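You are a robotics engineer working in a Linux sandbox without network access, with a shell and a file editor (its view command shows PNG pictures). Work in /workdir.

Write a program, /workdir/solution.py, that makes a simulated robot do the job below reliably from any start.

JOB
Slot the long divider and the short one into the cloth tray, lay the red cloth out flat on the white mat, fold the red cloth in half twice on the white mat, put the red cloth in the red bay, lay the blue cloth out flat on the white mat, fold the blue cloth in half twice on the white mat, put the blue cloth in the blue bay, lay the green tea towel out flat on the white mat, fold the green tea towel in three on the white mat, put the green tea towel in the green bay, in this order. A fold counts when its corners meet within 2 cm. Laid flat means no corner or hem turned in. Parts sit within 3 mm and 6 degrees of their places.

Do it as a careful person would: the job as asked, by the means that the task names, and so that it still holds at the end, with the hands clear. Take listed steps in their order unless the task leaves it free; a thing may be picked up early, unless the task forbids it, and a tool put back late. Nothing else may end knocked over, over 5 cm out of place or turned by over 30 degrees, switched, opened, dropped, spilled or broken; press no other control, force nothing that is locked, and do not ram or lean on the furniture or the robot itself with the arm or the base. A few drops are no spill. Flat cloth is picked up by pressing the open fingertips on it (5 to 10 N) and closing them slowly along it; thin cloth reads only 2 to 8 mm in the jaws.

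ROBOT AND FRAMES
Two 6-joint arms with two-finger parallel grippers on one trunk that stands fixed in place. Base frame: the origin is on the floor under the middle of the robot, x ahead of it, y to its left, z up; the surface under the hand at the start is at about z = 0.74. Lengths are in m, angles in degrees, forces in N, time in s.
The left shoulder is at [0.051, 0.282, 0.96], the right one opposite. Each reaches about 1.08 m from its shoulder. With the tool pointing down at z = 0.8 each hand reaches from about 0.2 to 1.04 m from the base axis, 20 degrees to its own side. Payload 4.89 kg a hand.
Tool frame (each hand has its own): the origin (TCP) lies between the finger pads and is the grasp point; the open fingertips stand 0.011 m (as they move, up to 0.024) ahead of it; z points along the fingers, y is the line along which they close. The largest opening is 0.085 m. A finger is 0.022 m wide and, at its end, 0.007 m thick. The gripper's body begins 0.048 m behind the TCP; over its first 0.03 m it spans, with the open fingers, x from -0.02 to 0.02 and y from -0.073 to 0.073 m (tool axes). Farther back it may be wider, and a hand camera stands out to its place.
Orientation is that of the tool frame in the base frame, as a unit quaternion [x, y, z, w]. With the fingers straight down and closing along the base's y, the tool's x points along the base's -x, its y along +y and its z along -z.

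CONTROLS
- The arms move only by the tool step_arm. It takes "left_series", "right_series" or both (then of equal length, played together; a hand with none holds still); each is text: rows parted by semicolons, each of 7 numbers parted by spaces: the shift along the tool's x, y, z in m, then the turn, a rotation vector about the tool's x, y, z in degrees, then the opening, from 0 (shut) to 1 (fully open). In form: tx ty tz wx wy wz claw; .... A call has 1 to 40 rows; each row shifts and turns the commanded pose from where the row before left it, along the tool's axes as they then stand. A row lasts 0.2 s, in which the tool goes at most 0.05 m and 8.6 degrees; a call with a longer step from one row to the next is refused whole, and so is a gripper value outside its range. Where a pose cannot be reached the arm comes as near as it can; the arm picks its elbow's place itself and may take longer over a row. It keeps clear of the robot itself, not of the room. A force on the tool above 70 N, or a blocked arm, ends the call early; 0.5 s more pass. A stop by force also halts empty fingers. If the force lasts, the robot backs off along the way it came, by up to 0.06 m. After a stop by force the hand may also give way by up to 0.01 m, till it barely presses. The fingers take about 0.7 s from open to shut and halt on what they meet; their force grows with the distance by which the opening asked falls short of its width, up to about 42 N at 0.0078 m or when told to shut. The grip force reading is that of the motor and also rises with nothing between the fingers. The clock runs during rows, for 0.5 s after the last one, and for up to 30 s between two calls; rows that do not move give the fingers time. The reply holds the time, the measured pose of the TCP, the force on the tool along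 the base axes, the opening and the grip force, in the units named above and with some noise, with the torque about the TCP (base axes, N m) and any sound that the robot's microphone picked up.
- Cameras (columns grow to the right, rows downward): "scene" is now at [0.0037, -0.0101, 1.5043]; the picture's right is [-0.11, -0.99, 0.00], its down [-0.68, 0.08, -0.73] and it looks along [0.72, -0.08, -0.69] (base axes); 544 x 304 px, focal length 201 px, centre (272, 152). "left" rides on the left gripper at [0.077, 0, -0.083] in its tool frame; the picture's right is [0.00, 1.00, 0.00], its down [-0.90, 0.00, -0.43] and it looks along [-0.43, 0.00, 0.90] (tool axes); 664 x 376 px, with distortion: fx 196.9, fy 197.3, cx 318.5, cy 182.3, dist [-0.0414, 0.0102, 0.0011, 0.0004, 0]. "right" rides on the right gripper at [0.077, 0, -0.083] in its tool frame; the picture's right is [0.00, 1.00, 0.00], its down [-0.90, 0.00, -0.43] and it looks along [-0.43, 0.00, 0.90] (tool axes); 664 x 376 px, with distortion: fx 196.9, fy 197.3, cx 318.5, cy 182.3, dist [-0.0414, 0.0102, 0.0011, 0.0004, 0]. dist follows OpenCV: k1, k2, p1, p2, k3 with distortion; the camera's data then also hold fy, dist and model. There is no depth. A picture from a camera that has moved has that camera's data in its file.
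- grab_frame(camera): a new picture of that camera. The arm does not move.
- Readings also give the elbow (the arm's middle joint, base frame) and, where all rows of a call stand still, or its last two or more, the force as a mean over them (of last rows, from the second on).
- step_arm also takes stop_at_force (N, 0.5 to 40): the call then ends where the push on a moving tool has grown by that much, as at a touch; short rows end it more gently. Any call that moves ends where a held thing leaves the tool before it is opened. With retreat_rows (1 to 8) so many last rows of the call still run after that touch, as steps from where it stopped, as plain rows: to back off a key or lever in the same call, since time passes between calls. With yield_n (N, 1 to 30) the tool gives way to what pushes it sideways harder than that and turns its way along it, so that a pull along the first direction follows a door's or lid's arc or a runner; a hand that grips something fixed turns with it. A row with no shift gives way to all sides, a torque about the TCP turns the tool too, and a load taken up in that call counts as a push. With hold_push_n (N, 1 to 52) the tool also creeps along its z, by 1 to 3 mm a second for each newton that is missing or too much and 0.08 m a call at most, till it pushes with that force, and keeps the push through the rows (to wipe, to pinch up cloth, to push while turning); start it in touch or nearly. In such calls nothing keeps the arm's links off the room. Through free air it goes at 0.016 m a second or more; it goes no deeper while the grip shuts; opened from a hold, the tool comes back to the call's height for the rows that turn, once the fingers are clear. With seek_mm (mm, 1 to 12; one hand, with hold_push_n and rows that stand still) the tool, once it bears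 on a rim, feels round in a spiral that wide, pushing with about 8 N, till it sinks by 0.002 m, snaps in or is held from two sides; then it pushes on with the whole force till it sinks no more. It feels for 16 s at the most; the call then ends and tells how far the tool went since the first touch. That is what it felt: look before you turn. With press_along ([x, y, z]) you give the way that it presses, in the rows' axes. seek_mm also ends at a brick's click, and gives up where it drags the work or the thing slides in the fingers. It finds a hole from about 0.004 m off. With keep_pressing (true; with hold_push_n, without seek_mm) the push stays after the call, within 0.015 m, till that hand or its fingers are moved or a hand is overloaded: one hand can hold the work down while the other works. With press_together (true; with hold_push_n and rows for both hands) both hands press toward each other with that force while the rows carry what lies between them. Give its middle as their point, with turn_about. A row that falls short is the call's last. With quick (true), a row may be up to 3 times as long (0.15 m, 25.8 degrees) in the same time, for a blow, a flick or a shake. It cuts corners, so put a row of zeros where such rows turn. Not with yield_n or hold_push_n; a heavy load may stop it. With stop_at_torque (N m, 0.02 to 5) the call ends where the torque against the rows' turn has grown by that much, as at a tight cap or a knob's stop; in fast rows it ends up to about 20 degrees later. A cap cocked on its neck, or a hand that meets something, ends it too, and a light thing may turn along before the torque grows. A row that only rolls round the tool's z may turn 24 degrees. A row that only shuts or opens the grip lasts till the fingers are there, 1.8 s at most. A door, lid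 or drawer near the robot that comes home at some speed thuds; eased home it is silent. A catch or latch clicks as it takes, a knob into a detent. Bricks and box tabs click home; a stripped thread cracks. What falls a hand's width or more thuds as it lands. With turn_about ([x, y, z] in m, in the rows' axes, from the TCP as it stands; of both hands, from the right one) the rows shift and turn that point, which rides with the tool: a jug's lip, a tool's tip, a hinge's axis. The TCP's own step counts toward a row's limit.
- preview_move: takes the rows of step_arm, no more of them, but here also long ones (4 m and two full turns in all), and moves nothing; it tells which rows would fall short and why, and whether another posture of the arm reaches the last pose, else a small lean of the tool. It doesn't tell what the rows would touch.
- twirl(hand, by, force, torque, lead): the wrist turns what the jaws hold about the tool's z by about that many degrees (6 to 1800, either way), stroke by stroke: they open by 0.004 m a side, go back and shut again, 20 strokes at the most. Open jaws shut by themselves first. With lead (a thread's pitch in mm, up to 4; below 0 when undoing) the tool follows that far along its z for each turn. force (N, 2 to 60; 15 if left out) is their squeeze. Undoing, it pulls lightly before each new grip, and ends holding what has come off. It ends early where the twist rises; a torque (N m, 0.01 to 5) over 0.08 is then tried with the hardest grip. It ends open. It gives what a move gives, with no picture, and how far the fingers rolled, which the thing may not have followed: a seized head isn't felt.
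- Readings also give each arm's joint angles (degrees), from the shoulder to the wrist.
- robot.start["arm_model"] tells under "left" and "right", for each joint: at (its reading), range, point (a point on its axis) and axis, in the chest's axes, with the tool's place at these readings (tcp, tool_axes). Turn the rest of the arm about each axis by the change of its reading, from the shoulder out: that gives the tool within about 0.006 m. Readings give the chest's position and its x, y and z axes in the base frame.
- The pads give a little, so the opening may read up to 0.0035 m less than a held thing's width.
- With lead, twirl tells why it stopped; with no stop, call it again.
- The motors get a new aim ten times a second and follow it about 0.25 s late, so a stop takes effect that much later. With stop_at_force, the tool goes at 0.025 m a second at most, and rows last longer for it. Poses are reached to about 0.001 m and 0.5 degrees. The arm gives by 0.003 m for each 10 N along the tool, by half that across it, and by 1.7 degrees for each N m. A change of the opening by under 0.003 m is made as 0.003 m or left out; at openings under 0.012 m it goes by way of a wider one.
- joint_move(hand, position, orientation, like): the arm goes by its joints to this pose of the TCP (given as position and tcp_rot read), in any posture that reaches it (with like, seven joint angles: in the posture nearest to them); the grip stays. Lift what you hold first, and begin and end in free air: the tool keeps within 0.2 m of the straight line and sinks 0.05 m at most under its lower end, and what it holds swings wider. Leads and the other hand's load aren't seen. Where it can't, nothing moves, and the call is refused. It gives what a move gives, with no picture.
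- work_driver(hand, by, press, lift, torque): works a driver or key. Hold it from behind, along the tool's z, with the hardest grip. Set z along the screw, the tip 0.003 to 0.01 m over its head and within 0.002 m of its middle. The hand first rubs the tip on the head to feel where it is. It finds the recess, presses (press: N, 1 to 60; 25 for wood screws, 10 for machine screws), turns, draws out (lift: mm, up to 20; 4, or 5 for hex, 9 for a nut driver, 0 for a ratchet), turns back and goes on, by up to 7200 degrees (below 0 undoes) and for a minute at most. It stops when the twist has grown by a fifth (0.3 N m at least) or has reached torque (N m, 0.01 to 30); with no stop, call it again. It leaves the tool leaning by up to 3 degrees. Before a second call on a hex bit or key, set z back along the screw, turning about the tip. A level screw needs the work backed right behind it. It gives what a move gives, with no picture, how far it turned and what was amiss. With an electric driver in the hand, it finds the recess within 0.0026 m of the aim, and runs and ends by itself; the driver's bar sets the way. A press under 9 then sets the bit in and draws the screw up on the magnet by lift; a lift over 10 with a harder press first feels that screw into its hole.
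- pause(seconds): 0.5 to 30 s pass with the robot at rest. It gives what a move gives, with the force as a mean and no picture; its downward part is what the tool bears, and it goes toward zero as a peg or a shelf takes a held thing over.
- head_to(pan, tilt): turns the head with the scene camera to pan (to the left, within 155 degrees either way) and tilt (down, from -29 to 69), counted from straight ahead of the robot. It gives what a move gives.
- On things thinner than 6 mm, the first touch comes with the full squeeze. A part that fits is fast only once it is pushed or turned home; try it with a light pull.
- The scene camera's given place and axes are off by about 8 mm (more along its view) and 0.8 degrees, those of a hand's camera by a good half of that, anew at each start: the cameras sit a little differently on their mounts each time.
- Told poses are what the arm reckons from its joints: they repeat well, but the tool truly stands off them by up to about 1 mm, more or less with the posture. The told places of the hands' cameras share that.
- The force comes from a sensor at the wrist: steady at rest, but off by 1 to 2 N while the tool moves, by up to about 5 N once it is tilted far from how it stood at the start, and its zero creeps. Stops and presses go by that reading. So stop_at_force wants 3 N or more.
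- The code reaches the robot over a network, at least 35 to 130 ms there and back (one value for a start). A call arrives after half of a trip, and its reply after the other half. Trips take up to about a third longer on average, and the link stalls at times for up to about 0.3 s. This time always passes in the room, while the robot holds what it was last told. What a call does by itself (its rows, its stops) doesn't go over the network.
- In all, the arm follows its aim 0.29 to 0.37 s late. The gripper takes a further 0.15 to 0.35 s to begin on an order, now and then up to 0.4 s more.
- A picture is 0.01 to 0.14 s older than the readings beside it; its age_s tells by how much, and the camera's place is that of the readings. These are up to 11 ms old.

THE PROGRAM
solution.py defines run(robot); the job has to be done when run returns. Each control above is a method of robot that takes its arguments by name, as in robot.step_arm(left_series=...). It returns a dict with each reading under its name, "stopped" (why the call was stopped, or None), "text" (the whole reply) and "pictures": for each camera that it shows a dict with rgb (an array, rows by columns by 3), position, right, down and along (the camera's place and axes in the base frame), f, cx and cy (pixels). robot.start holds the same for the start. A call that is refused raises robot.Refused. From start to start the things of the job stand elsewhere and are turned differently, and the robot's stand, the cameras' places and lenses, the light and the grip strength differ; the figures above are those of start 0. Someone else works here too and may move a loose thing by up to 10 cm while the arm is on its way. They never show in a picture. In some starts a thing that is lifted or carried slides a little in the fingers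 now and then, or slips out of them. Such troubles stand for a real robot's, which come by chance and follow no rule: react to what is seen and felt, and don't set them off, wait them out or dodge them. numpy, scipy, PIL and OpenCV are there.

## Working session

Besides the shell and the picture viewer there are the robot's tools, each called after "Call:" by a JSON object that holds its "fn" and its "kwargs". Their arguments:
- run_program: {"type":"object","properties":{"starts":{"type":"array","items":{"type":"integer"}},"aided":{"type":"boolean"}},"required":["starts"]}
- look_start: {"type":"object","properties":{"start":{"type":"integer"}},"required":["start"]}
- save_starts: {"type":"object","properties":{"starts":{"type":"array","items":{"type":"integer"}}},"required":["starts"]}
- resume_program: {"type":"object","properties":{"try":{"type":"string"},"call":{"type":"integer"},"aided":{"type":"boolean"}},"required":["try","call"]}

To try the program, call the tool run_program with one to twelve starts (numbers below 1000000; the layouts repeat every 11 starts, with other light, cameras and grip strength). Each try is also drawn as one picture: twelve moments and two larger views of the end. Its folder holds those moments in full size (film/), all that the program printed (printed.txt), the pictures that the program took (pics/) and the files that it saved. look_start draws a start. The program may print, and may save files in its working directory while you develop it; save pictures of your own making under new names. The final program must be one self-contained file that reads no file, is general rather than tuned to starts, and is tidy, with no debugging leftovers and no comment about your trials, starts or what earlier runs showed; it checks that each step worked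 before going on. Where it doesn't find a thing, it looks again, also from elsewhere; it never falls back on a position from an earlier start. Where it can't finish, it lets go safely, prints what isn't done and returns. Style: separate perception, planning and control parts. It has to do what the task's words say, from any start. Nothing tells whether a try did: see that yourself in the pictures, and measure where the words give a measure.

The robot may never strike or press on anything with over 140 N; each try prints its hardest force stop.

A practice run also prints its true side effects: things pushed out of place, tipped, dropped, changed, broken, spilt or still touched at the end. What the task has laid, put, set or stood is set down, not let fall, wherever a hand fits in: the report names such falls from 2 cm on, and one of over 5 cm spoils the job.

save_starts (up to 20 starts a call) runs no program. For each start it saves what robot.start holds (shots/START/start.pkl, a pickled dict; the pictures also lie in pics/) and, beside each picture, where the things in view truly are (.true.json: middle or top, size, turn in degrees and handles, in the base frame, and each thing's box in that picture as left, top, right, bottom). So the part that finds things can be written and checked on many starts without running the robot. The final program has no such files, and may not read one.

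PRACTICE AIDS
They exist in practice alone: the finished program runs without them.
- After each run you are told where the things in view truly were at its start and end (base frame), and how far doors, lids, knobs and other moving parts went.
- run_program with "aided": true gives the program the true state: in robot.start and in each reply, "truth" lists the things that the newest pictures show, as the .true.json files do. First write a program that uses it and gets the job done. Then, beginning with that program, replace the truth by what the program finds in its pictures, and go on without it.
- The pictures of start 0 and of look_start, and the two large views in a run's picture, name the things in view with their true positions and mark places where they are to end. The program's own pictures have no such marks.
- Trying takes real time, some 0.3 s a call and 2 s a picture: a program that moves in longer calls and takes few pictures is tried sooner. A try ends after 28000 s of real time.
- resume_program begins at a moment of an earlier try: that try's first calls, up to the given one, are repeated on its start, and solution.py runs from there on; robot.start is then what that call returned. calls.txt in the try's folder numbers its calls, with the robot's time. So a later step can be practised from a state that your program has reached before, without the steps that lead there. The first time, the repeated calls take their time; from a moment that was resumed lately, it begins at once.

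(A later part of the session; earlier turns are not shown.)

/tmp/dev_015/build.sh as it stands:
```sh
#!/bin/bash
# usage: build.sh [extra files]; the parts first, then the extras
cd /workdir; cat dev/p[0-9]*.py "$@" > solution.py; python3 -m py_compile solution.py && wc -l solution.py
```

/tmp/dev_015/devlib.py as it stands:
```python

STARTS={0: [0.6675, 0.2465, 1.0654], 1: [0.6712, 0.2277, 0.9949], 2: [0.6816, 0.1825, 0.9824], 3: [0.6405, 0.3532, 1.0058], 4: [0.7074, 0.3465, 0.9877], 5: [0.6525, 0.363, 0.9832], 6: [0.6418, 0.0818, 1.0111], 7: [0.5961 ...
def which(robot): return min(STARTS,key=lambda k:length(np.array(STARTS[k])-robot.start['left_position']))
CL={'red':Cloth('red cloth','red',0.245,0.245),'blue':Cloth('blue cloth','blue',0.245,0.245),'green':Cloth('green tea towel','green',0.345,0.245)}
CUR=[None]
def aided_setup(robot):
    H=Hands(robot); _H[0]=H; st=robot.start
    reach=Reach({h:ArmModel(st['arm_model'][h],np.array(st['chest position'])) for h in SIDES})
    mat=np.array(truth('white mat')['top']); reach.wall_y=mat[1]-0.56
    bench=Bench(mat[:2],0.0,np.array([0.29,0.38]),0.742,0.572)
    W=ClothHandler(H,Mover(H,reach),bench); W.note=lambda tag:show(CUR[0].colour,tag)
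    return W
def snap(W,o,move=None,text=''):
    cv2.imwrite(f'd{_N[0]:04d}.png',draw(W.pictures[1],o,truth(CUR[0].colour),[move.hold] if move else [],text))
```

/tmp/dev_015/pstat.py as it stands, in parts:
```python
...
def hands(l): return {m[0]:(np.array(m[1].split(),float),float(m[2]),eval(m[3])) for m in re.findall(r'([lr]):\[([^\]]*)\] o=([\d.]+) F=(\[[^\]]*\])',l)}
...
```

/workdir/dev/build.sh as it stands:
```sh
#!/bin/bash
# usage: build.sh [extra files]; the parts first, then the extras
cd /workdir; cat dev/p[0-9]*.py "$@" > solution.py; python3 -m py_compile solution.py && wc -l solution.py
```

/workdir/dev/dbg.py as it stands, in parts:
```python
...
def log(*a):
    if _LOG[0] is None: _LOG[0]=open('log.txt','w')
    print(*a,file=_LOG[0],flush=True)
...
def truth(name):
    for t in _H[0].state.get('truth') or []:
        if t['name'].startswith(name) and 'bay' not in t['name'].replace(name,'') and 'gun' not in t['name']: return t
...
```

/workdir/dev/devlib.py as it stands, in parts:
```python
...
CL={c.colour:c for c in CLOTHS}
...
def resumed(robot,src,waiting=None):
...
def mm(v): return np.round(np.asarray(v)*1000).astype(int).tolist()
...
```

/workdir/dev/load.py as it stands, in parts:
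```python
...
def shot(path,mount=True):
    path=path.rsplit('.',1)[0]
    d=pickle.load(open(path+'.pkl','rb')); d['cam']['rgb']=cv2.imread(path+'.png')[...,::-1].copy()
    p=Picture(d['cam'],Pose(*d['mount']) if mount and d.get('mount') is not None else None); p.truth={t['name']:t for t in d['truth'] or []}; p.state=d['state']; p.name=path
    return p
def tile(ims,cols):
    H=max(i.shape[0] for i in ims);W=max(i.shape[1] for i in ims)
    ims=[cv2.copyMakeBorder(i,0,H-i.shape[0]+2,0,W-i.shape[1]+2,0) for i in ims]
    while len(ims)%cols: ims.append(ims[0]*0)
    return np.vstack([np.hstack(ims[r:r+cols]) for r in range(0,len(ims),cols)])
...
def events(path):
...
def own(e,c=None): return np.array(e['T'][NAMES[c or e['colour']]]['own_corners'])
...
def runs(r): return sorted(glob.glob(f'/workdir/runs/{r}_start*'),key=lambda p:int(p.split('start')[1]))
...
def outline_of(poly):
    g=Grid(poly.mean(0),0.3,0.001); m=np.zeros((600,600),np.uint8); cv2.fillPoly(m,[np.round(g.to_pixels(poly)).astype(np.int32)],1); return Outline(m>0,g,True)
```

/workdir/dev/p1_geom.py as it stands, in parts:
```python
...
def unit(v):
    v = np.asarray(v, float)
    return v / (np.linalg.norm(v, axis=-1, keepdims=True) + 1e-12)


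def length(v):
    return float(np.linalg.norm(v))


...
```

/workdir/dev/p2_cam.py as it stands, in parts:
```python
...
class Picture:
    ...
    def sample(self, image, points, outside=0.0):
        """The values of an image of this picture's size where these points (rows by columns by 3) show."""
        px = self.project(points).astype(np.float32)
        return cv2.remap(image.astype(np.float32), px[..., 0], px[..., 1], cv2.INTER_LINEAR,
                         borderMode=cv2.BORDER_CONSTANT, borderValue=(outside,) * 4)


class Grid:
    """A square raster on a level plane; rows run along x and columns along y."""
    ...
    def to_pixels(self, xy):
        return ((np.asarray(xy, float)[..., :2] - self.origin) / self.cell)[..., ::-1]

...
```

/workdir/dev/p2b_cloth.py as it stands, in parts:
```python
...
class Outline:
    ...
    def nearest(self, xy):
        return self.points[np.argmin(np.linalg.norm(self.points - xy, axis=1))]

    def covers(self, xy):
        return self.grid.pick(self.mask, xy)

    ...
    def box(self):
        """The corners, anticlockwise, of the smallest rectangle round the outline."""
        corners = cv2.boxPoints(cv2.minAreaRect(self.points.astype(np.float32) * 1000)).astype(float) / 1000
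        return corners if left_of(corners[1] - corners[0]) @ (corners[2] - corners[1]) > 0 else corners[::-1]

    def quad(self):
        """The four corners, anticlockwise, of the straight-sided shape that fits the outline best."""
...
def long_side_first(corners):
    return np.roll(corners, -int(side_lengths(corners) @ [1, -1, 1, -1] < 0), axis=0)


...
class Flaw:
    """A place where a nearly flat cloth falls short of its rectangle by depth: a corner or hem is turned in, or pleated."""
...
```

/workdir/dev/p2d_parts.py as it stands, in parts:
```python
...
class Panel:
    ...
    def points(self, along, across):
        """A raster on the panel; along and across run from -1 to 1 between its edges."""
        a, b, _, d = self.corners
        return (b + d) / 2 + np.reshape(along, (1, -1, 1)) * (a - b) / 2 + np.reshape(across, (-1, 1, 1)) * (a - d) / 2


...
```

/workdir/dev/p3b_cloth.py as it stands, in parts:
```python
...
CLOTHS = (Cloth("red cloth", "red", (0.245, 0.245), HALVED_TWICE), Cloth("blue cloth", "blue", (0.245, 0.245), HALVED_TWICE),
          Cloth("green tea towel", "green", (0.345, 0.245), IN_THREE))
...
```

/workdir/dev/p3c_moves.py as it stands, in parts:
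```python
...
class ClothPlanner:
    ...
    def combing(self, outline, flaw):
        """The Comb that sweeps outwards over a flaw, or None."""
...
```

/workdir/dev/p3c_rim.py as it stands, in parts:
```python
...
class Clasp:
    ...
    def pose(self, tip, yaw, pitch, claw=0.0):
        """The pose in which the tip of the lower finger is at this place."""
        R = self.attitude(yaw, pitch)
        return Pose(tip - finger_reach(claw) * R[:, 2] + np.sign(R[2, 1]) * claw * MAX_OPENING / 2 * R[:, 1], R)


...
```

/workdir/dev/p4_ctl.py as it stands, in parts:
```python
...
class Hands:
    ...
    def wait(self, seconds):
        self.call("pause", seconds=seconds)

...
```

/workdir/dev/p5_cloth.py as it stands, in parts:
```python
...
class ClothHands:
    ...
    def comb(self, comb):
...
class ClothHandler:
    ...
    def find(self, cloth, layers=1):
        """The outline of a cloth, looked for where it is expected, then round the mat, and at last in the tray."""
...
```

View /workdir/v/a.png

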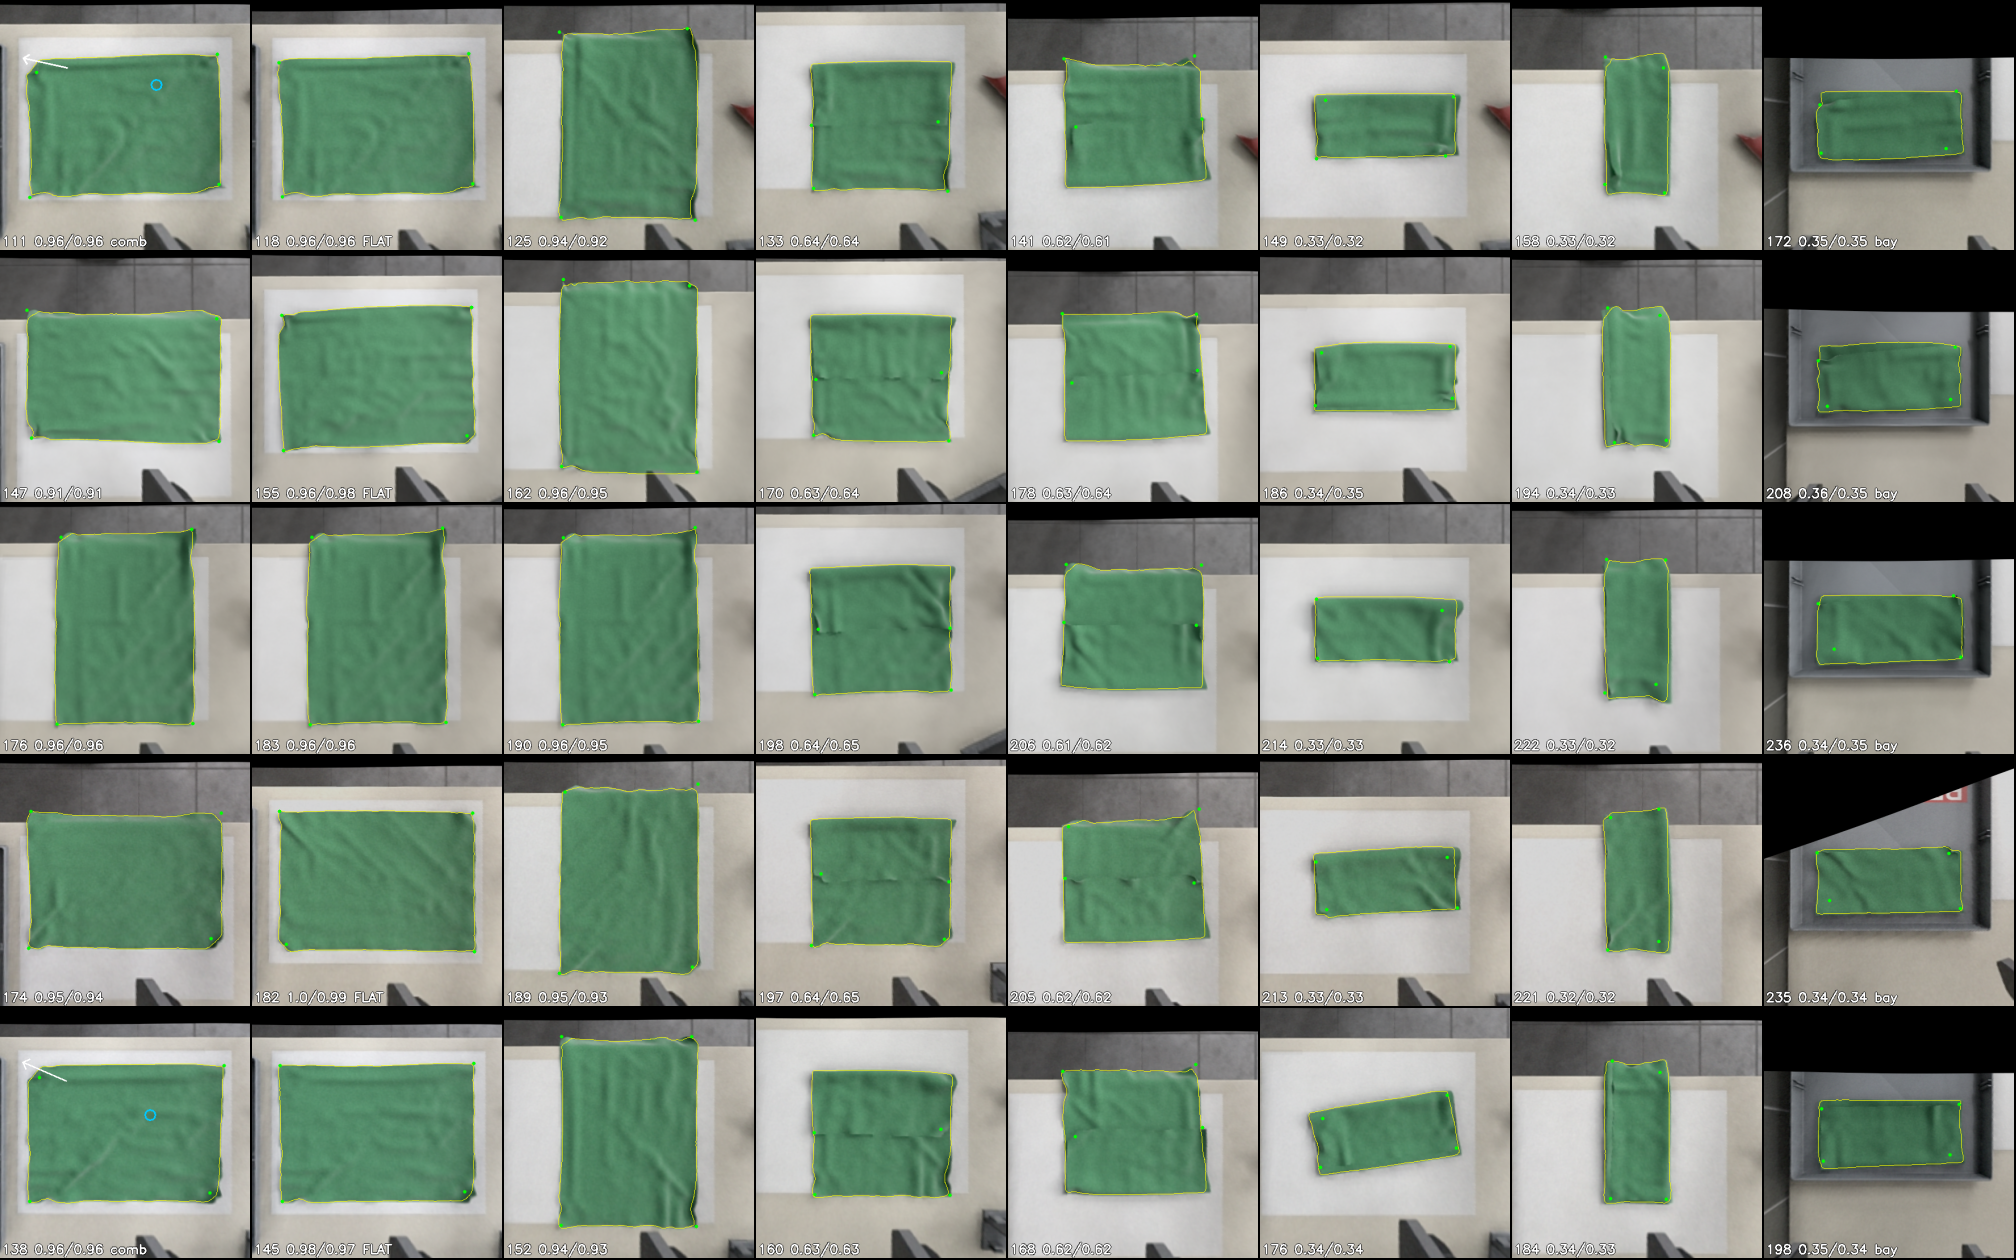

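```bash
cd /workdir; cat dev/zoom.py; cat dev/p2b_cloth.py
```

```text
# zoom.py RUN HALF CELL COLS start:n ... : plan views of both hands' pictures, with true corners
import sys
exec(open('/workdir/dev/load.py').read())
run,half,cell,cols=sys.argv[1],float(sys.argv[2]),float(sys.argv[3]),int(sys.argv[4]); ims=[]
for a in sys.argv[5:]:
    s,n=map(int,a.split(':')); r=f'/workdir/runs/{run}_start{s}'; e=[e for e in events(r) if e['n']==n and e['ev'] in('view','bay')][0]; c=own(e)
    g=Grid(e['points'].mean(0) if 'points' in e else c[:,:2].mean(0),half,cell)
    for k in (n-1,n):
        for f in glob.glob(f'{r}/g{k:04d}_*.png'):
            p=shot(f); im=p.sample(p.rgb,g.points(0.746)); im=(255*(np.clip(im,0,255)/255)**0.75).astype(np.uint8)[...,::-1].copy()
            for q in c:
                d=q-p.pose.p; w=p.pose.p+d*(0.746-p.pose.p[2])/d[2]; cv2.circle(im,tuple(int(v) for v in g.to_pixels(w[:2])),2,(0,255,255),-1)
            cv2.putText(im,a+f[-9:-4],(3,14),0,0.5,(0,0,0),1); ims.append(im)
cv2.imwrite('/workdir/v/a.png',tile(ims,cols))

# --- Cloth ---------------------------------------------------------------------------

FREE_ROWS = 195     # a hand's picture shows no part of its own open gripper above this row


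def unhidden(picture):
    """Where a hand's picture is not covered by its own black gripper."""
    bright = cv2.GaussianBlur(picture.rgb.max(axis=2), (0, 0), 1.0)
    tinted = np.maximum.reduce([colour_score(picture.rgb, c) for c in ("red", "green", "blue")]) > 1
    hidden = (bright < 110) & ~tinted
    hidden[:FREE_ROWS] = False
    hidden = cv2.morphologyEx(hidden.astype(np.uint8), cv2.MORPH_OPEN, np.ones((5, 5), np.uint8))
    return cv2.dilate(hidden, np.ones((7, 7), np.uint8)) == 0


def colour_map(pictures, colour, grid, z):
    """The colour's score on a level plane: the least of the pictures that show a place, 0 where none does."""
    points = grid.points(z)
    scores = [np.where(p.sample(unhidden(p), points) > 0.99, p.sample(colour_score(p.rgb, colour), points), np.inf)
              for p in pictures]
    score = np.min(scores, axis=0)
    return np.where(np.isfinite(score), score, 0.0), np.isfinite(score)


@dataclass
class Vertex:
    """A place where an outline turns left, by so many degrees."""
    index: int
    at: np.ndarray
    turn: float

    @property
    def likeness(self):
        """From 0 to 1, how likely it is one of the cloth's own corners."""
        return float(np.interp(self.turn, [30, 45, 70, 110], [0.1, 0.3, 0.8, 1.0]))


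class Outline:
    """The outline of a cloth seen from above, as points 1 mm apart that run anticlockwise."""

    def __init__(self, mask, grid, whole):
        self.mask, self.grid, self.whole = mask, grid, whole
        contour = max(cv2.findContours(mask.astype(np.uint8), cv2.RETR_EXTERNAL, cv2.CHAIN_APPROX_NONE)[0], key=len)
        points = ndimage.gaussian_filter1d(grid.to_world(contour[:, 0]), 1.5, axis=0, mode="wrap")
        if cv2.contourArea(points.astype(np.float32), oriented=True) < 0:
            points = points[::-1]
        points = np.vstack([points, points[:1]])
        run = np.r_[0, np.cumsum(np.linalg.norm(np.diff(points, axis=0), axis=1))]
        marks = np.arange(0, run[-1], 0.001)
        self.points = np.stack([np.interp(marks, run, points[:, k]) for k in (0, 1)], -1)
        self.area = float(mask.sum()) * grid.cell ** 2
        self.centre = grid.to_world(np.argwhere(mask).mean(axis=0)[::-1])

    def point(self, index):
        return self.points[index % len(self.points)]

    def stretch(self, first, last):
        """The points from one index to another, going round."""
        return self.point(first + np.arange((last - first) % len(self.points) + 1))

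    def nearest(self, xy):
        return self.points[np.argmin(np.linalg.norm(self.points - xy, axis=1))]

    def covers(self, xy):
        return self.grid.pick(self.mask, xy)

    def inner(self, depth):
        """Places 4 mm apart that lie at least this deep inside, or else the deepest."""
        deep = ndimage.distance_transform_edt(self.mask)[::4, ::4] * self.grid.cell
        return self.grid.to_world(4 * np.argwhere(deep >= min(depth, deep.max()))[:, ::-1])

    def vertices(self):
        def turning(step):
            ahead, behind = ((way * (np.roll(self.points, -way * step, axis=0) - self.points)) @ [1, 1j] for way in (1, -1))
            return np.angle(ahead / behind, deg=True)

        wide = turning(22)
        sharp = wide + 0.5 * turning(9)
        peaks = (sharp == ndimage.maximum_filter1d(sharp, 41, mode="wrap")) & (wide > 28)
        return [Vertex(int(k), self.points[k], float(wide[k])) for k in np.flatnonzero(peaks)]

    def box(self):
        """The corners, anticlockwise, of the smallest rectangle round the outline."""
        corners = cv2.boxPoints(cv2.minAreaRect(self.points.astype(np.float32) * 1000)).astype(float) / 1000
        return corners if left_of(corners[1] - corners[0]) @ (corners[2] - corners[1]) > 0 else corners[::-1]

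    def quad(self):
        """The four corners, anticlockwise, of the straight-sided shape that fits the outline best."""
        corners = self.box()
        for _ in range(2):
            along = unit(np.roll(corners, -1, axis=0) - corners)
            nearest = np.argmin([abs((self.points - c) @ left_of(u)) for c, u in zip(corners, along)], axis=0)
            lines = []
            for k in range(4):
                part = self.points[nearest == k]
                part = part[len(part) // 10:] if len(part) > 10 else corners[[k, (k + 1) % 4]]
                fit = cv2.fitLine((part * 1000).astype(np.float32), cv2.DIST_HUBER, 0, 0.01, 0.01)[:, 0].astype(float)
                lines.append((fit[2:] / 1000, fit[:2] if abs(fit[:2] @ along[k]) > 0.9 else along[k]))
            corners = np.array([p + u * ((q - p) @ left_of(v)) / (u @ left_of(v))
                                for (p, u), (q, v) in zip(lines[-1:] + lines[:-1], lines)])
        return corners


def find_outline(pictures, colour, near, z, shun=None):
    """The largest patch of this colour around a place, leaving out the places that shun tells; None if there is none."""
    grid = Grid(near, 0.3, 0.001)
    score, seen = colour_map(pictures, colour, grid, z)
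    mask = score > 1
    if shun is not None:
        mask &= ~shun(grid.points(z))
    mask = cv2.morphologyEx(mask.astype(np.uint8), cv2.MORPH_CLOSE, np.ones((3, 3), np.uint8))
    labels, count = ndimage.label(ndimage.binary_fill_holes(mask))
    if count == 0:
        return None
    index = np.arange(1, count + 1)
    areas = ndimage.sum(mask, labels, index) * grid.cell ** 2
    away = np.linalg.norm(np.array(ndimage.center_of_mass(labels > 0, labels, index)) - grid.count / 2, axis=1) * grid.cell
    best = int(np.argmax(areas * np.exp(-(away / 0.2) ** 2)))
    if areas[best] < 0.003:
        return None
    mask = labels == best + 1
    seen[[0, -1]] = seen[:, [0, -1]] = False
    rim = cv2.dilate(mask.astype(np.uint8), np.ones((5, 5), np.uint8)) > 0
    return Outline(mask, grid, whole=(rim & ~mask & ~seen).sum() < 25)


def side_lengths(corners):
    return np.linalg.norm(np.roll(corners, -1, axis=0) - corners, axis=1)


def long_side_first(corners):
    return np.roll(corners, -int(side_lengths(corners) @ [1, -1, 1, -1] < 0), axis=0)


def facing_first(corners, direction):
    """The corners, anticlockwise, beginning with the side that faces this way."""
    sides = unit(np.roll(corners, -1, axis=0) - corners)
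    return np.roll(corners, -int(np.argmax(sides @ left_of(direction))), axis=0)


def near_side_first(corners):
    """The corners in the order near left, near right, far right, far left."""
    return facing_first(corners, heading(180))


def undrooped(corners, depths):
    """The corners, near side first, of a cloth whose left and right sides are this long, as if its near end did not droop."""
    corners = near_side_first(corners)
    far = corners[[3, 2]]
    return np.vstack([far + unit(corners[:2] - far) * depths[:, None], corners[2:]])


def as_drooping(outline, corners):
    """Undrooped corners, with the near ones drawn in by most of what the hem beside them is seen to lack.

    Fingers that scoop up a drooping hem get that much less of it.
    """
    drawn = corners.copy()
    for k, inward in enumerate((-1, 1)):
        seen = [outline.points[abs(outline.points[:, 1] - corners[k, 1] - inward * aside) < 0.002, 0].min(initial=np.inf)
                for aside in (0.01, 0.018, 0.026)]
        drawn[k, 0] += 0.8 * np.clip(np.subtract(seen, corners[k, 0]), -0.005, 0.02).mean()
    return drawn


def long_bearing(corners):
    a, b, c, d = long_side_first(corners)
    return bearing(b - a + c - d)


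@dataclass
class Flaw:
    """A place where a nearly flat cloth falls short of its rectangle by depth: a corner or hem is turned in, or pleated."""
    kind: str
    at: np.ndarray
    outward: np.ndarray
    depth: float


def find_flaws(outline, size, leeway=0.0):
    """The flaws of a cloth that should lie as a rectangle of this size (long, short)."""
    box, full, flaws = long_side_first(outline.box()), np.tile(size, 2), []
    along = unit(np.roll(box, -1, axis=0) - box)
    tips = outline.points[np.argmax(outline.points @ (np.roll(along, 1, axis=0) - along).T, axis=0)]
    sides = along * full[:, None]
    misses = box.mean(axis=0) + (np.roll(sides, 1, axis=0) - sides) / 2 - tips
    short = full - side_lengths(tips) > 0.02 + leeway
    for k, (tip, miss) in enumerate(zip(tips, misses)):
        if any(short[side] and length(miss) > 0.7 * length(misses[other]) for side, other in ((k - 1, k - 1), (k, k - 3))):
            flaws.append(Flaw("corner", tip, unit(miss), length(miss)))
        marks = np.linspace(tip, tips[k - 3], 13)[2:-2]
        dents = [length(mark - outline.nearest(mark)) * (not outline.covers(mark)) for mark in marks]
        if max(dents) > 0.009 + leeway:
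            flaws.append(Flaw("hem", outline.nearest(marks[np.argmax(dents)]), -left_of(along[k]), max(dents)))
    return flaws


def lies_as(outline, size, over):
    """Whether a cloth covers a rectangle of this size (long, short) and nothing sticks out by more than over."""
    excess = side_lengths(long_side_first(outline.box()))[:2] - size
    return excess.max() < over and excess.min() > -0.02 and outline.area > 0.86 * size[0] * size[1]
```

```bash
cd /workdir; cat > dev/cz.py <<'EOF'
# cz.py RUN start:n:corner ... : raw crops round a true corner from both hands' pictures
import sys
exec(open('/workdir/dev/load.py').read())
run=sys.argv[1]; ims=[]
for a in sys.argv[2:]:
    s,n,c=map(int,a.split(':')); r=f'/workdir/runs/{run}_start{s}'; e=[e for e in events(r) if e['n']==n and e['ev'] in('view','bay')][0]; q=own(e)[c]
    g=Grid(q[:2],0.05,0.0004)
    for k in (n-1,n):
        for f in glob.glob(f'{r}/g{k:04d}_*.png'):
            p=shot(f); im=p.sample(p.rgb,g.points(0.745)); im=(255*(np.clip(im,0,255)/255)**0.6).astype(np.uint8)[...,::-1].copy()
            d=q-p.pose.p; w=p.pose.p+d*(0.745-p.pose.p[2])/d[2]; cv2.circle(im,tuple(int(v) for v in g.to_pixels(w[:2])),3,(0,255,255),-1)
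            cv2.circle(im,tuple(int(v) for v in g.to_pixels(q[:2])),3,(0,0,255),-1)
            if 'points' in e: cv2.polylines(im,[g.to_pixels(e['points']).astype(np.int32)],True,(255,255,0),1)
            cv2.putText(im,a+f" z{(q[2]-0.742)*1000:.0f}",(3,14),0,0.5,(0,0,0),1); ims.append(im)
cv2.imwrite('/workdir/v/a.png',tile(ims,8))
EOF
python dev/cz.py 041 0:118:1 0:125:1 0:133:1 0:149:1  0:118:3 0:125:3 0:141:3 0:149:3 10:145:3 10:152:3 10:160:3 10:176:3 3:169:2 3:190:2 3:198:3 3:214:3 8:182:2 8:197:2 8:205:2 8:213:2
```

```text
(no output)
```

View /workdir/v/a.png

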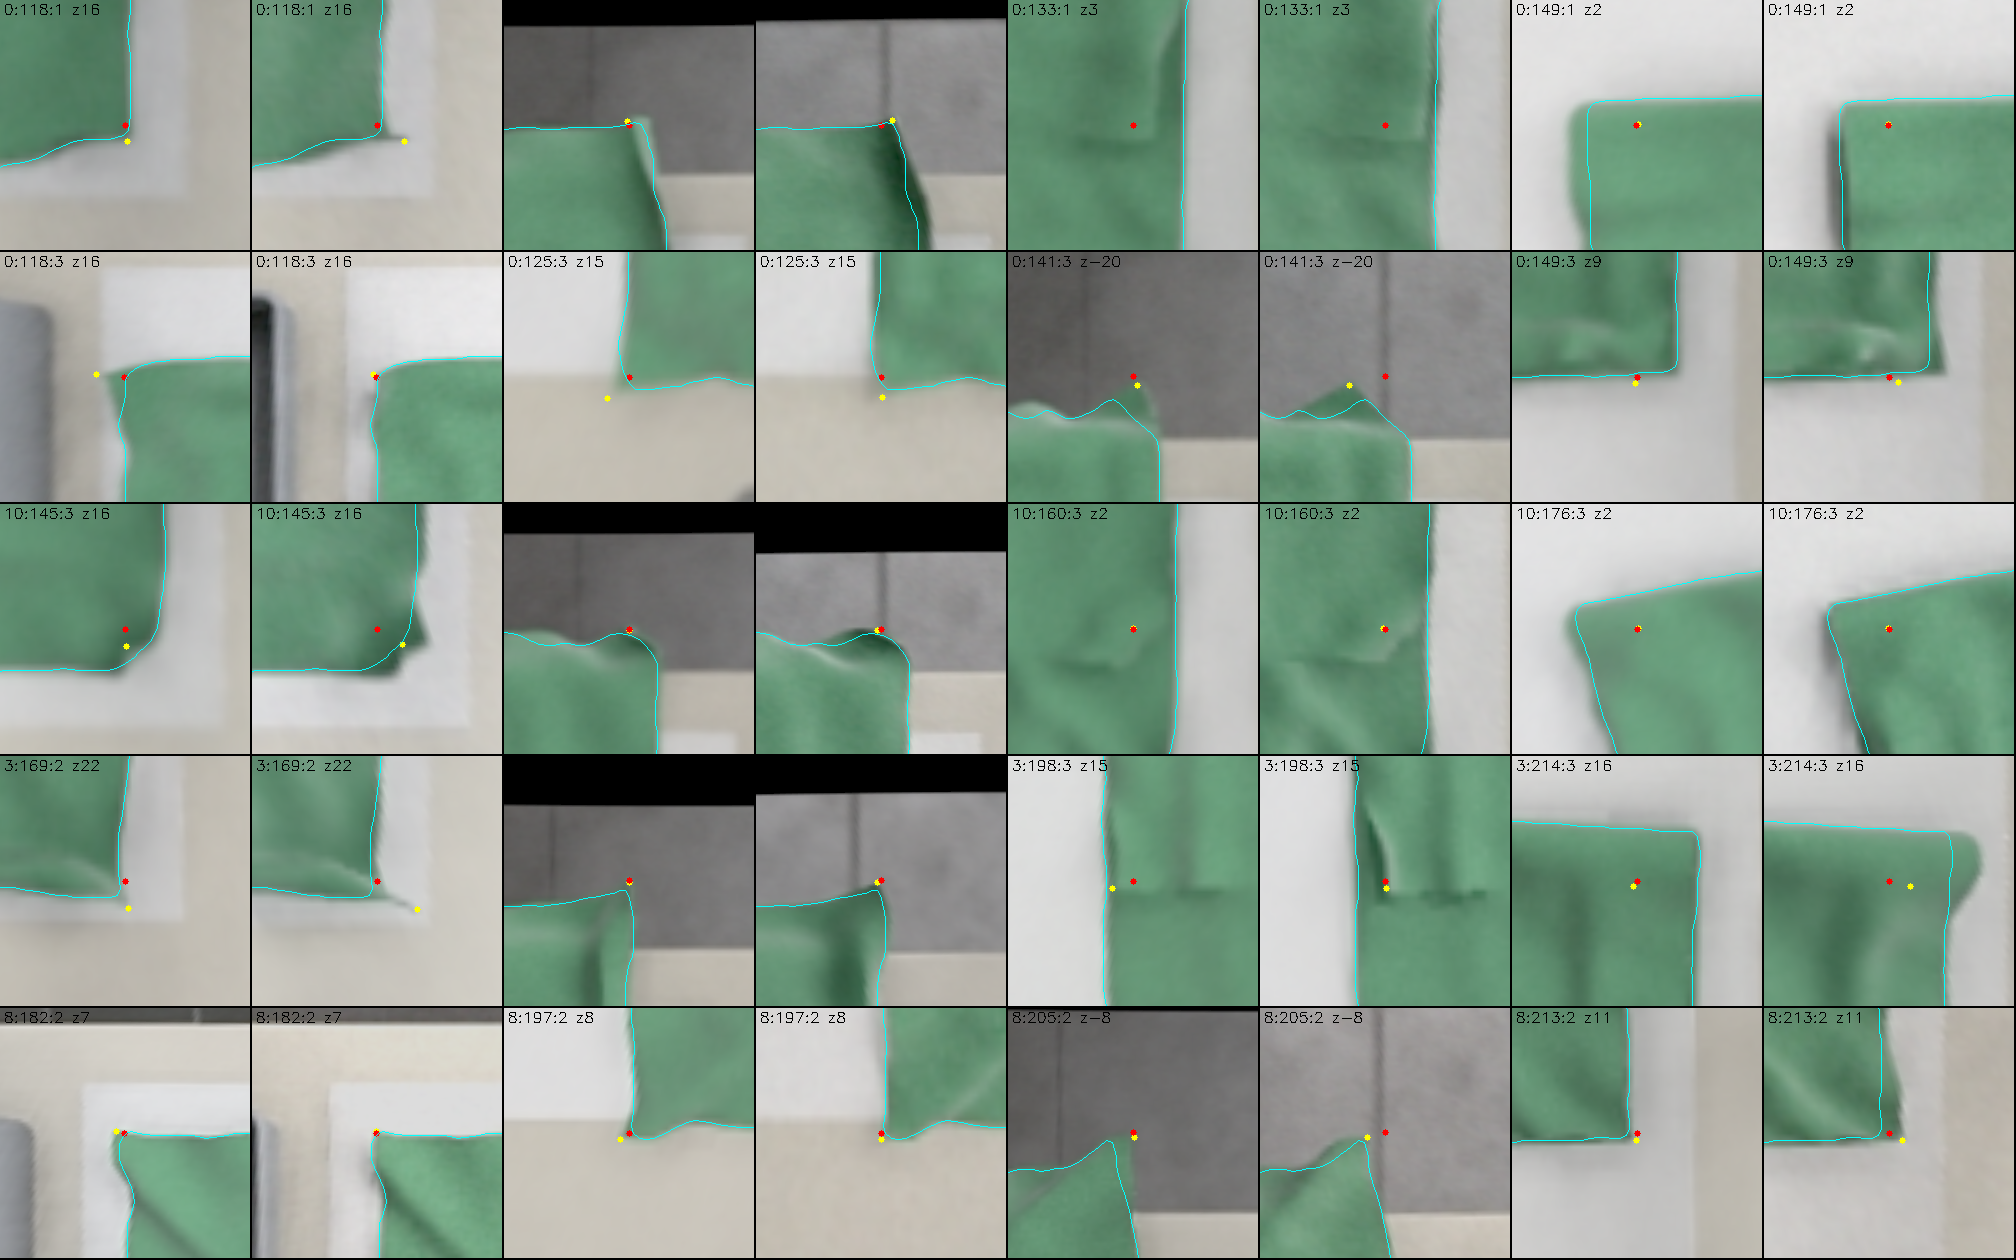

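```bash
cd /workdir; cat > /tmp/t42.py <<'EOF'
exec(open('/workdir/dev/load.py').read())
rows=[]
for run in sys.argv[1:]:
  for r in runs(run):
    E=events(r)
    for i,e in enumerate(E):
        if e['ev']!='flat': continue
        v=[x for x in E[:i] if x['ev']=='view'][-1]; o=outline_of(v['points']); q=o.quad(); c=own(e)
        order=[int(np.argmin(np.linalg.norm(q-p[:2],axis=1))) for p in c]; q=q[order]
        notch=np.array([length(p-o.nearest(p))*(not o.covers(p)) for p in q])*1000
        C=next(k for k in CLOTHS if k.colour==e['colour'])
        # ideal rectangle fitted to true corners
        b=long_side_first(o.box()); al=unit(np.roll(b,-1,0)-b); full=np.tile(np.array(C.size)-0.005,2)[:,None]*al; ideal=o.centre+(np.roll(full,1,0)-full)/2
        ideal=ideal[[int(np.argmin(np.linalg.norm(ideal-p[:2],axis=1))) for p in c]]
        ret=np.linalg.norm(ideal-c[:,:2],axis=1)*1000
        vis=np.array([length(p-o.nearest(p))*(not o.covers(p)) for p in ideal])*1000
        res=[]
        for x in E[i+1:]:
            if x['ev']=='flat' or (x['ev']=='plan'): 
                if x['ev']=='flat' or x.get('what') in('lift','over','comb','overhang'): break
            if x['ev'] in('view','bay') and x['colour']==e['colour'] and C.square:
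                cc=own(x); d=np.linalg.norm(cc[:,None]-cc[None],axis=2); d2=np.linalg.norm(cc[:,None,:2]-cc[None,:,:2],axis=2); m=d2<0.11
                if m.sum()>4: res.append(int(d[m].max()*1000))
        print(run,r.split('start')[1],e['colour'][:3],'notch',notch.round().astype(int),'vis',vis.round().astype(int),'ret',ret.round().astype(int),'z',((c[:,2]-.742)*1000).round().astype(int),res)
EOF
python /tmp/t42.py 038 039 040 041
```

```text
038 110 red notch [4 3 3 5] vis [5 5 4 4] ret [4 1 5 7] z [ 1  2 11  1] [6, 18, 25, 25, 26]
038 110 blu notch [0 5 7 2] vis [ 1 10  5  5] ret [ 2 14  2  3] z [ 8 13  1  1] [17, 18, 15, 19, 13]
038 110 gre notch [8 6 3 6] vis [ 6 11  0 12] ret [9 7 3 8] z [ 3  1 15  1] []
038 110 gre notch [8 6 8 8] vis [ 6  8  9 16] ret [ 6  8 10 24] z [ 8  7 14  7] []
038 112 red notch [12  4  3 11] vis [ 8  9  0 16] ret [ 4  7  8 12] z [ 9  2 18  6] [18, 18, 17, 16, 16]
038 112 blu notch [ 5 13  7  9] vis [ 1 10  4 11] ret [3 7 3 5] z [ 9  1 14  1] [14, 10, 13, 12, 10]
038 112 gre notch [ 6  7  0 11] vis [ 3 12  3 17] ret [ 4 18  1 19] z [ 1 17  6 18] []
038 112 gre notch [ 4 11 11  6] vis [10 12 11  5] ret [ 4 26  9  2] z [ 1 17  1  4] []
038 113 red notch [8 9 3 5] vis [9 9 2 3] ret [ 6 12  2  2] z [11  1  8  4] [15, 16, 25, 26, 23]
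038 113 blu notch [3 3 4 5] vis [1 5 2 8] ret [5 5 2 5] z [1 4 9 1] [12, 12, 14, 14, 11]
038 113 gre notch [5 7 8 8] vis [12 11 10  7] ret [ 8 13  6  3] z [9 1 1 1] []
038 113 gre notch [8 9 3 7] vis [16  8 10  5] ret [12  9  6  3] z [3 1 3 1] []
038 114 red notch [7 4 6 3] vis [10  6  6  4] ret [11  3  3  2] z [2 2 1 1] [6, 4, 14, 12, 13]
038 114 blu notch [9 5 2 8] vis [ 7  9  5 14] ret [18 10  7 11] z [1 2 1 1] [33, 34, 34]
038 114 blu notch [0 3 9 6] vis [ 8  0 14  0] ret [ 6  1 15  4] z [2 1 1 1] [8, 11, 21, 22, 11, 11, 11, 11, 11, 11, 11, 11, 11, 11]
038 115 red notch [6 5 3 3] vis [1 8 3 8] ret [7 4 4 3] z [1 1 4 1] [11, 14, 11, 9, 78, 28, 23, 23, 18]
038 115 blu notch [5 6 2 9] vis [12  3  9  2] ret [9 5 7 3] z [3 1 2 1] [7, 8, 18, 23, 16]
038 115 gre notch [ 5  6  7 10] vis [4 8 5 9] ret [ 4 10  3 11] z [ 1 16  8 14] []
038 115 gre notch [7 4 2 7] vis [10  4  7  7] ret [10  3  1  8] z [ 3 16  2 11] []
038 117 red notch [3 6 5 5] vis [ 1 10  2 10] ret [ 3 10  3  5] z [ 4 10  1  3] [13, 13, 12, 11, 9]
038 117 blu notch [2 5 4 0] vis [3 4 5 1] ret [1 3 7 5] z [1 3 9 1] [6, 9, 19, 17, 18]
038 117 gre notch [5 1 0 6] vis [9 6 0 9] ret [10  7  6  6] z [ 2  1 15  6] []
038 118 red notch [3 3 5 5] vis [2 7 4 9] ret [ 5  4  3 15] z [ 1  1  5 10] [15, 16, 19, 22, 22]
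038 118 blu notch [3 6 5 2] vis [5 5 3 0] ret [6 4 2 1] z [3 3 1 9] [3, 5, 19, 19, 17]
038 118 gre notch [ 0 11  7 10] vis [ 7 10 14 14] ret [19 12 13 22] z [ 4  1 11  1] []
038 119 red notch [ 7  1 10  3] vis [5 9 4 6] ret [ 3 11  3  3] z [1 1 1 2] [9, 20, 16, 23, 18]
038 119 blu notch [ 8 10  7 12] vis [ 6 17  7 16] ret [ 3 16  3 15] z [ 1  1 12 11] [17, 21, 22, 26, 11, 11, 93]
038 119 blu notch [9 7 4 9] vis [ 5 13 11 14] ret [ 2 14  9 16] z [ 1  1  1 12] [18, 18, 21, 21, 18]
038 119 gre notch [ 6 10  3  9] vis [ 8 16  3 15] ret [ 8 18  2 16] z [15 15  2 15] []
038 120 red notch [ 2  4 10  4] vis [ 5 11  8  7] ret [ 4 11  7  4] z [1 2 2 2] [12, 12, 21, 22, 19]
038 120 blu notch [ 2  9  4 10] vis [ 1 11  3 11] ret [4 7 3 5] z [12  2  9  1] [20, 20, 18, 24, 19]
038 120 gre notch [0 3 8 8] vis [ 0  9 10 12] ret [3 6 1 5] z [11  1  4  1] []
038 123 red notch [7 9 4 2] vis [10  9  5  4] ret [9 5 4 5] z [ 7 16  1  3] [6, 8, 11, 12, 12]
038 123 red notch [5 5 2 3] vis [7 4 4 4] ret [3 3 0 5] z [ 5 11  6  5] [11, 11, 11, 10, 10]
038 123 red notch [ 8 12  2 11] vis [17  8  4 11] ret [13  6  3 10] z [ 1  3 10 15] [23, 21, 22, 22, 20]
038 123 blu notch [5 3 3 2] vis [2 6 2 6] ret [4 9 1 9] z [15  6  2 13] [34, 34]
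038 123 blu notch [ 5 11  4 11] vis [ 3 12  4 11] ret [ 2 13  7 15] z [ 1 13  8  1] [20, 20, 20, 20, 19]
038 123 gre notch [ 3  5  4 12] vis [ 5  9  4 15] ret [ 9 13  6 15] z [ 2 22  1 17] []
038 130 red notch [7 4 2 4] vis [6 7 4 6] ret [1 4 2 1] z [ 1  1 13  1] [10, 11, 12, 10, 10]
038 130 red notch [6 9 3 7] vis [ 7 15  7 10] ret [ 3 28  7  7] z [1 1 7 1] [10, 11, 14, 14]
038 130 red notch [4 8 3 2] vis [ 4 12  5  7] ret [ 3  9 11  5] z [ 4  6 16  1] [25, 25]
038 130 red notch [ 4  7 12 11] vis [ 4  8 10 15] ret [1 7 6 8] z [ 5  7 11  1] [30, 31, 34, 34]
040 112 red notch [3 6 6 1] vis [0 6 2 0] ret [6 4 3 2] z [ 4 10 10  5] [10, 10, 15, 16, 16, 15]
040 112 blu notch [6 4 4 7] vis [ 1  8  0 10] ret [ 4  5  5 22] z [ 8  1  1 12] [24, 25, 20, 25, 27, 24]
040 112 gre notch [ 0  9  4 11] vis [ 0 12  1 14] ret [ 1  8  5 11] z [9 1 7 3] []
040 113 red notch [5 8 5 3] vis [8 9 8 5] ret [8 7 4 3] z [12  1  8  3] [10, 8, 15, 21, 14]
040 113 blu notch [6 9 0 2] vis [1 7 0 1] ret [4 4 6 4] z [1 2 1 7] [25, 25, 24, 13, 12, 14]
040 113 gre notch [ 5  5  1 17] vis [ 2  5  4 13] ret [ 3  5  6 21] z [ 1 13 12 15] []
040 114 red notch [10  5  6  4] vis [8 7 4 6] ret [12  6  7  3] z [12  1  1 11] [20, 27, 24, 28, 26]
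040 114 blu notch [ 0  5  5 10] vis [2 4 3 5] ret [ 6  2  3 15] z [ 3  1  2 20] [18, 18, 20, 24, 21]
040 114 gre notch [ 3 18  5  5] vis [ 2 18  1 10] ret [ 4 15  4 18] z [1 1 6 1] []
040 115 red notch [2 6 6 4] vis [0 3 3 5] ret [4 1 3 5] z [8 1 1 1] [18, 19, 11, 18, 12]
040 115 blu notch [ 0  0  5 10] vis [ 0  1  1 10] ret [5 3 1 9] z [ 5  7  1 16] [20, 21, 19, 20, 20]
040 117 red notch [1 5 0 6] vis [ 3 10  3 10] ret [5 6 5 8] z [2 7 6 1] [14, 15, 20, 40, 25]
040 117 blu notch [7 6 2 5] vis [6 6 2 5] ret [8 1 6 3] z [13  1  9  1] [10, 20, 23, 37, 36, 25]
040 117 gre notch [ 7  3  4 14] vis [ 9  5  6 16] ret [ 7  3  2 19] z [ 1  9  1 19] []
040 118 red notch [2 5 3 7] vis [5 9 4 4] ret [ 3 16  8  5] z [ 2 17  8  1] [29, 43, 33, 34, 37]
040 118 blu notch [2 8 4 4] vis [ 2 10  5  8] ret [4 8 3 8] z [5 2 7 2] [7, 7, 14, 15, 20, 11]
040 118 gre notch [ 5  9  4 12] vis [ 0 10  0 12] ret [ 2  7  5 23] z [4 1 6 1] []
040 119 red notch [4 5 2 4] vis [1 4 0 3] ret [1 2 4 3] z [2 1 7 1] [17, 17, 12, 12, 13, 85, 85, 91]
040 119 red notch [ 8 14  0  3] vis [ 7 13  5  5] ret [ 4 13  5  8] z [ 2  5 12 11] [14, 14, 11, 19, 18]
040 119 blu notch [ 3  3  7 14] vis [ 3  3  2 11] ret [ 6  6  3 11] z [11  1 13  7] [21, 25, 29, 29, 28]
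040 119 gre notch [ 7  3  4 18] vis [ 7 11  6 17] ret [ 3 11  5 17] z [ 1  1 13  1] []
040 119 gre notch [5 5 5 0] vis [2 6 0 2] ret [5 6 3 1] z [ 1 10  1 11] []
040 121 red notch [4 4 0 2] vis [2 7 0 1] ret [5 3 4 7] z [ 1  1  7 19] [20, 20, 16, 17, 17, 18]
040 121 blu notch [4 4 0 9] vis [0 6 0 8] ret [3 7 4 6] z [ 6  7 11  3] [5, 8, 14, 20, 12]
040 121 gre notch [2 7 2 1] vis [7 9 5 3] ret [ 2 15  0  5] z [ 1 18  7 13] []
040 123 red notch [8 1 8 2] vis [5 5 3 5] ret [3 1 1 3] z [11 10 13  7] [8, 7, 10, 19, 15]
040 123 blu notch [ 4 15  5  4] vis [ 1 12  0  3] ret [ 1 24  6  1] z [ 3 10  1  8] [22, 22, 30, 27, 31]
040 123 gre notch [3 9 7 4] vis [ 4 13  6  5] ret [ 5 20  4  4] z [10  1 14  1] []
040 123 gre notch [5 8 6 4] vis [ 3 11  3  5] ret [ 7 15  5  4] z [ 1 11  1  9] []
040 130 red notch [ 3  4  4 10] vis [4 4 5 9] ret [2 2 8 4] z [ 3  1 14  8] [8, 8, 12, 18, 12]
040 130 blu notch [4 5 2 6] vis [7 5 5 6] ret [6 2 5 1] z [6 1 1 1] [24, 23, 25, 28, 25, 28, 28, 28]
040 130 blu notch [2 2 4 4] vis [1 3 2 3] ret [4 4 3 2] z [9 1 1 3] [13, 13, 10, 12, 23, 12]
040 130 gre notch [ 4 13  8 14] vis [ 5 14  5 11] ret [0 9 2 8] z [ 5  1 14  2] []
040 130 gre notch [ 3 12  1 13] vis [ 5  9 10 11] ret [3 8 9 8] z [ 5  1 16  3] []
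041 0 gre notch [ 7 10  3  6] vis [ 8 10  5  5] ret [ 6 13  2  6] z [ 3 16  8 16] []
041 2 gre notch [ 2 14  7 10] vis [ 1 11  5 10] ret [ 2  9  5 19] z [ 8 14  8  8] []
041 3 gre notch [ 7  5  0 10] vis [ 2  6  4 13] ret [ 1  5  6 14] z [ 8  1 22  1] []
041 5 gre notch [5 6 6 9] vis [6 6 6 8] ret [ 6  7  6 10] z [ 3 16  3 13] []
041 7 gre notch [ 6  1  4 10] vis [10  1  5  5] ret [20  3  4  4] z [ 7 12  1 12] []
041 8 gre notch [ 3  8  0 11] vis [0 6 0 8] ret [ 5  1  4 14] z [4 1 7 1] []
041 10 gre notch [ 2  0  3 13] vis [ 3  0  3 13] ret [ 2  1  1 23] z [ 6 11  1 16] []
041 20 gre notch [ 3 10  5  8] vis [ 5 10  4  9] ret [ 2  9  5 17] z [ 1 12  1 12] []
```

```bash
cd /workdir; cat > dev/x23.py <<'EOF'
SRC='041_start0'
def state(W,C,tag):
    o=W.find(C); c=np.array(truth(C.name)['own_corners']); b=long_side_first(o.box()); al=unit(np.roll(b,-1,0)-b); full=np.tile(np.array(C.size)-0.005,2)[:,None]*al; ideal=o.centre+(np.roll(full,1,0)-full)/2
    ideal=ideal[[int(np.argmin(np.linalg.norm(ideal-p[:2],axis=1))) for p in c]]
    log('  STATE',tag,'ret',mm(np.linalg.norm(ideal-c[:,:2],axis=1)),'z',mm(c[:,2]-0.742)); return o,c,ideal
def run(robot):
    W=resumed(robot,SRC); C=CL['green']; W.expected=W.bench.mat
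    try:
        o,c,ideal=state(W,C,'start')
        for k in (1,3,2,1,3):
            out=unit(unit(ideal[k]-ideal[k-1])+unit(ideal[k]-ideal[k-3]))
            cb=W.planner.combing(o,Flaw('corner',ideal[k]-0.008*out,out,0.008))
            if not cb: log('no comb'); continue
            W.work.comb(cb); o,c,ideal=state(W,C,f'comb {k}')
        W.hands.wait(20); state(W,C,'waited')
    except Exception: log(traceback.format_exc())
    log('real',time.time()-_T0)
EOF
dev/build.sh dev/dbg.py dev/devlib.py dev/x23.py; sed -n 116,120p runs/041_start0/calls.txt | cut -c1-150
```

```text
2958 solution.py
116 271.9 s step_arm
117 271.9 s grab_frame
118 272.0 s grab_frame
119 277.4 s step_arm
120 279.2 s step_arm
```

Call:
{"fn": "resume_program", "kwargs": {"try": "041_start0", "call": 118, "aided": true}}

```text
start 0: the program ran to its end; ended at 370 s after 60 calls; force stops 0; side effects: none; picture: runs/042_start0/film.png
truly, at the start (base frame, m): long divider middle [1.071, 0.129, 0.765], turned 50.0 degrees; short divider middle [0.936, 0.209, 0.771], turned -85.0 degrees; red cloth middle [0.74, 0.204, 0.755], its own corners [[0.727, 0.285, 0.741], [0.707, 0.188, 0.753], [0.7, 0.096, 0.743], [0.718, 0.15, 0.743]], 27% lying open; white mat top [0.74, -0.08, 0.742], turned -90.0 degrees; red bay top [0.692, -0.37, 0.744], turned -90.0 degrees; blue cloth middle [0.834, 0.211, 0.757], its own corners [[0.847, 0.188, 0.741], [0.799, 0.135, 0.75], [0.886, 0.243, 0.766], [0.883, 0.247, 0.741]], 18% lying open; blue bay top [0.692, -0.53, 0.744], turned -90.0 degrees; green tea towel middle [0.708, 0.374, 0.757], its own corners [[0.766, 0.448, 0.751], [0.744, 0.371, 0.741], [0.687, 0.29, 0.745], [0.659, 0.414, 0.741]], 21% lying open; green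 bay top [0.851, -0.45, 0.744], turned -90.0 degrees; divider stand middle [0.958, 0.21, 0.751], turned -85.0 degrees; cloth tray middle [0.77, -0.45, 0.757], turned -90.0 degrees; red tape gun middle [0.764, 0.554, 0.769], turned 10.0 degrees
truly, at the end (base frame, m): long divider middle [1.071, 0.129, 0.765], turned 50.0 degrees; short divider middle [0.943, 0.211, 0.771], turned -82.0 degrees; red cloth middle [0.725, 0.256, 0.758], its own corners [[0.714, 0.289, 0.741], [0.715, 0.2, 0.758], [0.687, 0.14, 0.743], [0.697, 0.324, 0.741]], 24% lying open; white mat top [0.74, -0.08, 0.742], turned -90.0 degrees; red bay top [0.692, -0.37, 0.744], turned -90.0 degrees; blue cloth middle [0.74, 0.404, 0.76], its own corners [[0.686, 0.416, 0.754], [0.736, 0.336, 0.741], [0.814, 0.418, 0.761], [0.756, 0.444, 0.741]], 20% lying open; blue bay top [0.692, -0.53, 0.744], turned -90.0 degrees; green tea towel middle [0.819, 0.002, 0.743], its own corners [[0.709, 0.163, 0.743], [0.932, 0.168, 0.759], [0.935, -0.166, 0.746], [0.695, -0.164, 0.757]], 94% lying open; green bay top [0.851, -0.45, 0.744], turned -90.0 degrees; divider stand middle [0.964, 0.214, 0.751], turned -82.0 degrees; cloth tray middle [0.77, -0.45, 0.757], turned -90.0 degrees
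truly, parts that move: brown carton right wall turns from 90 (shut) to 0 (open) degrees: 2 at the start, 2 to 2 on the way, 2 at the end; brown carton right bottom flap turns from 90 (shut) to 0 (open) degrees: -0 at the start, -0 to -0 on the way, -0 at the end; brown carton back wall turns from 90 (shut) to 0 (open) degrees: 178 at the start, 178 to 178 on the way, 178 at the end; brown carton right top flap turns from 90 (shut) to 0 (open) degrees: -0 at the start, -0 to -0 on the way, -0 at the end; brown carton back bottom flap turns from 90 (shut) to 0 (open) degrees: 0 at the start, 0 to 0 on the way, 0 at the end; brown carton back top flap turns from 90 (shut) to 0 (open) degrees: 0 at the start, 0 to 0 on the way, 0 at the end
```

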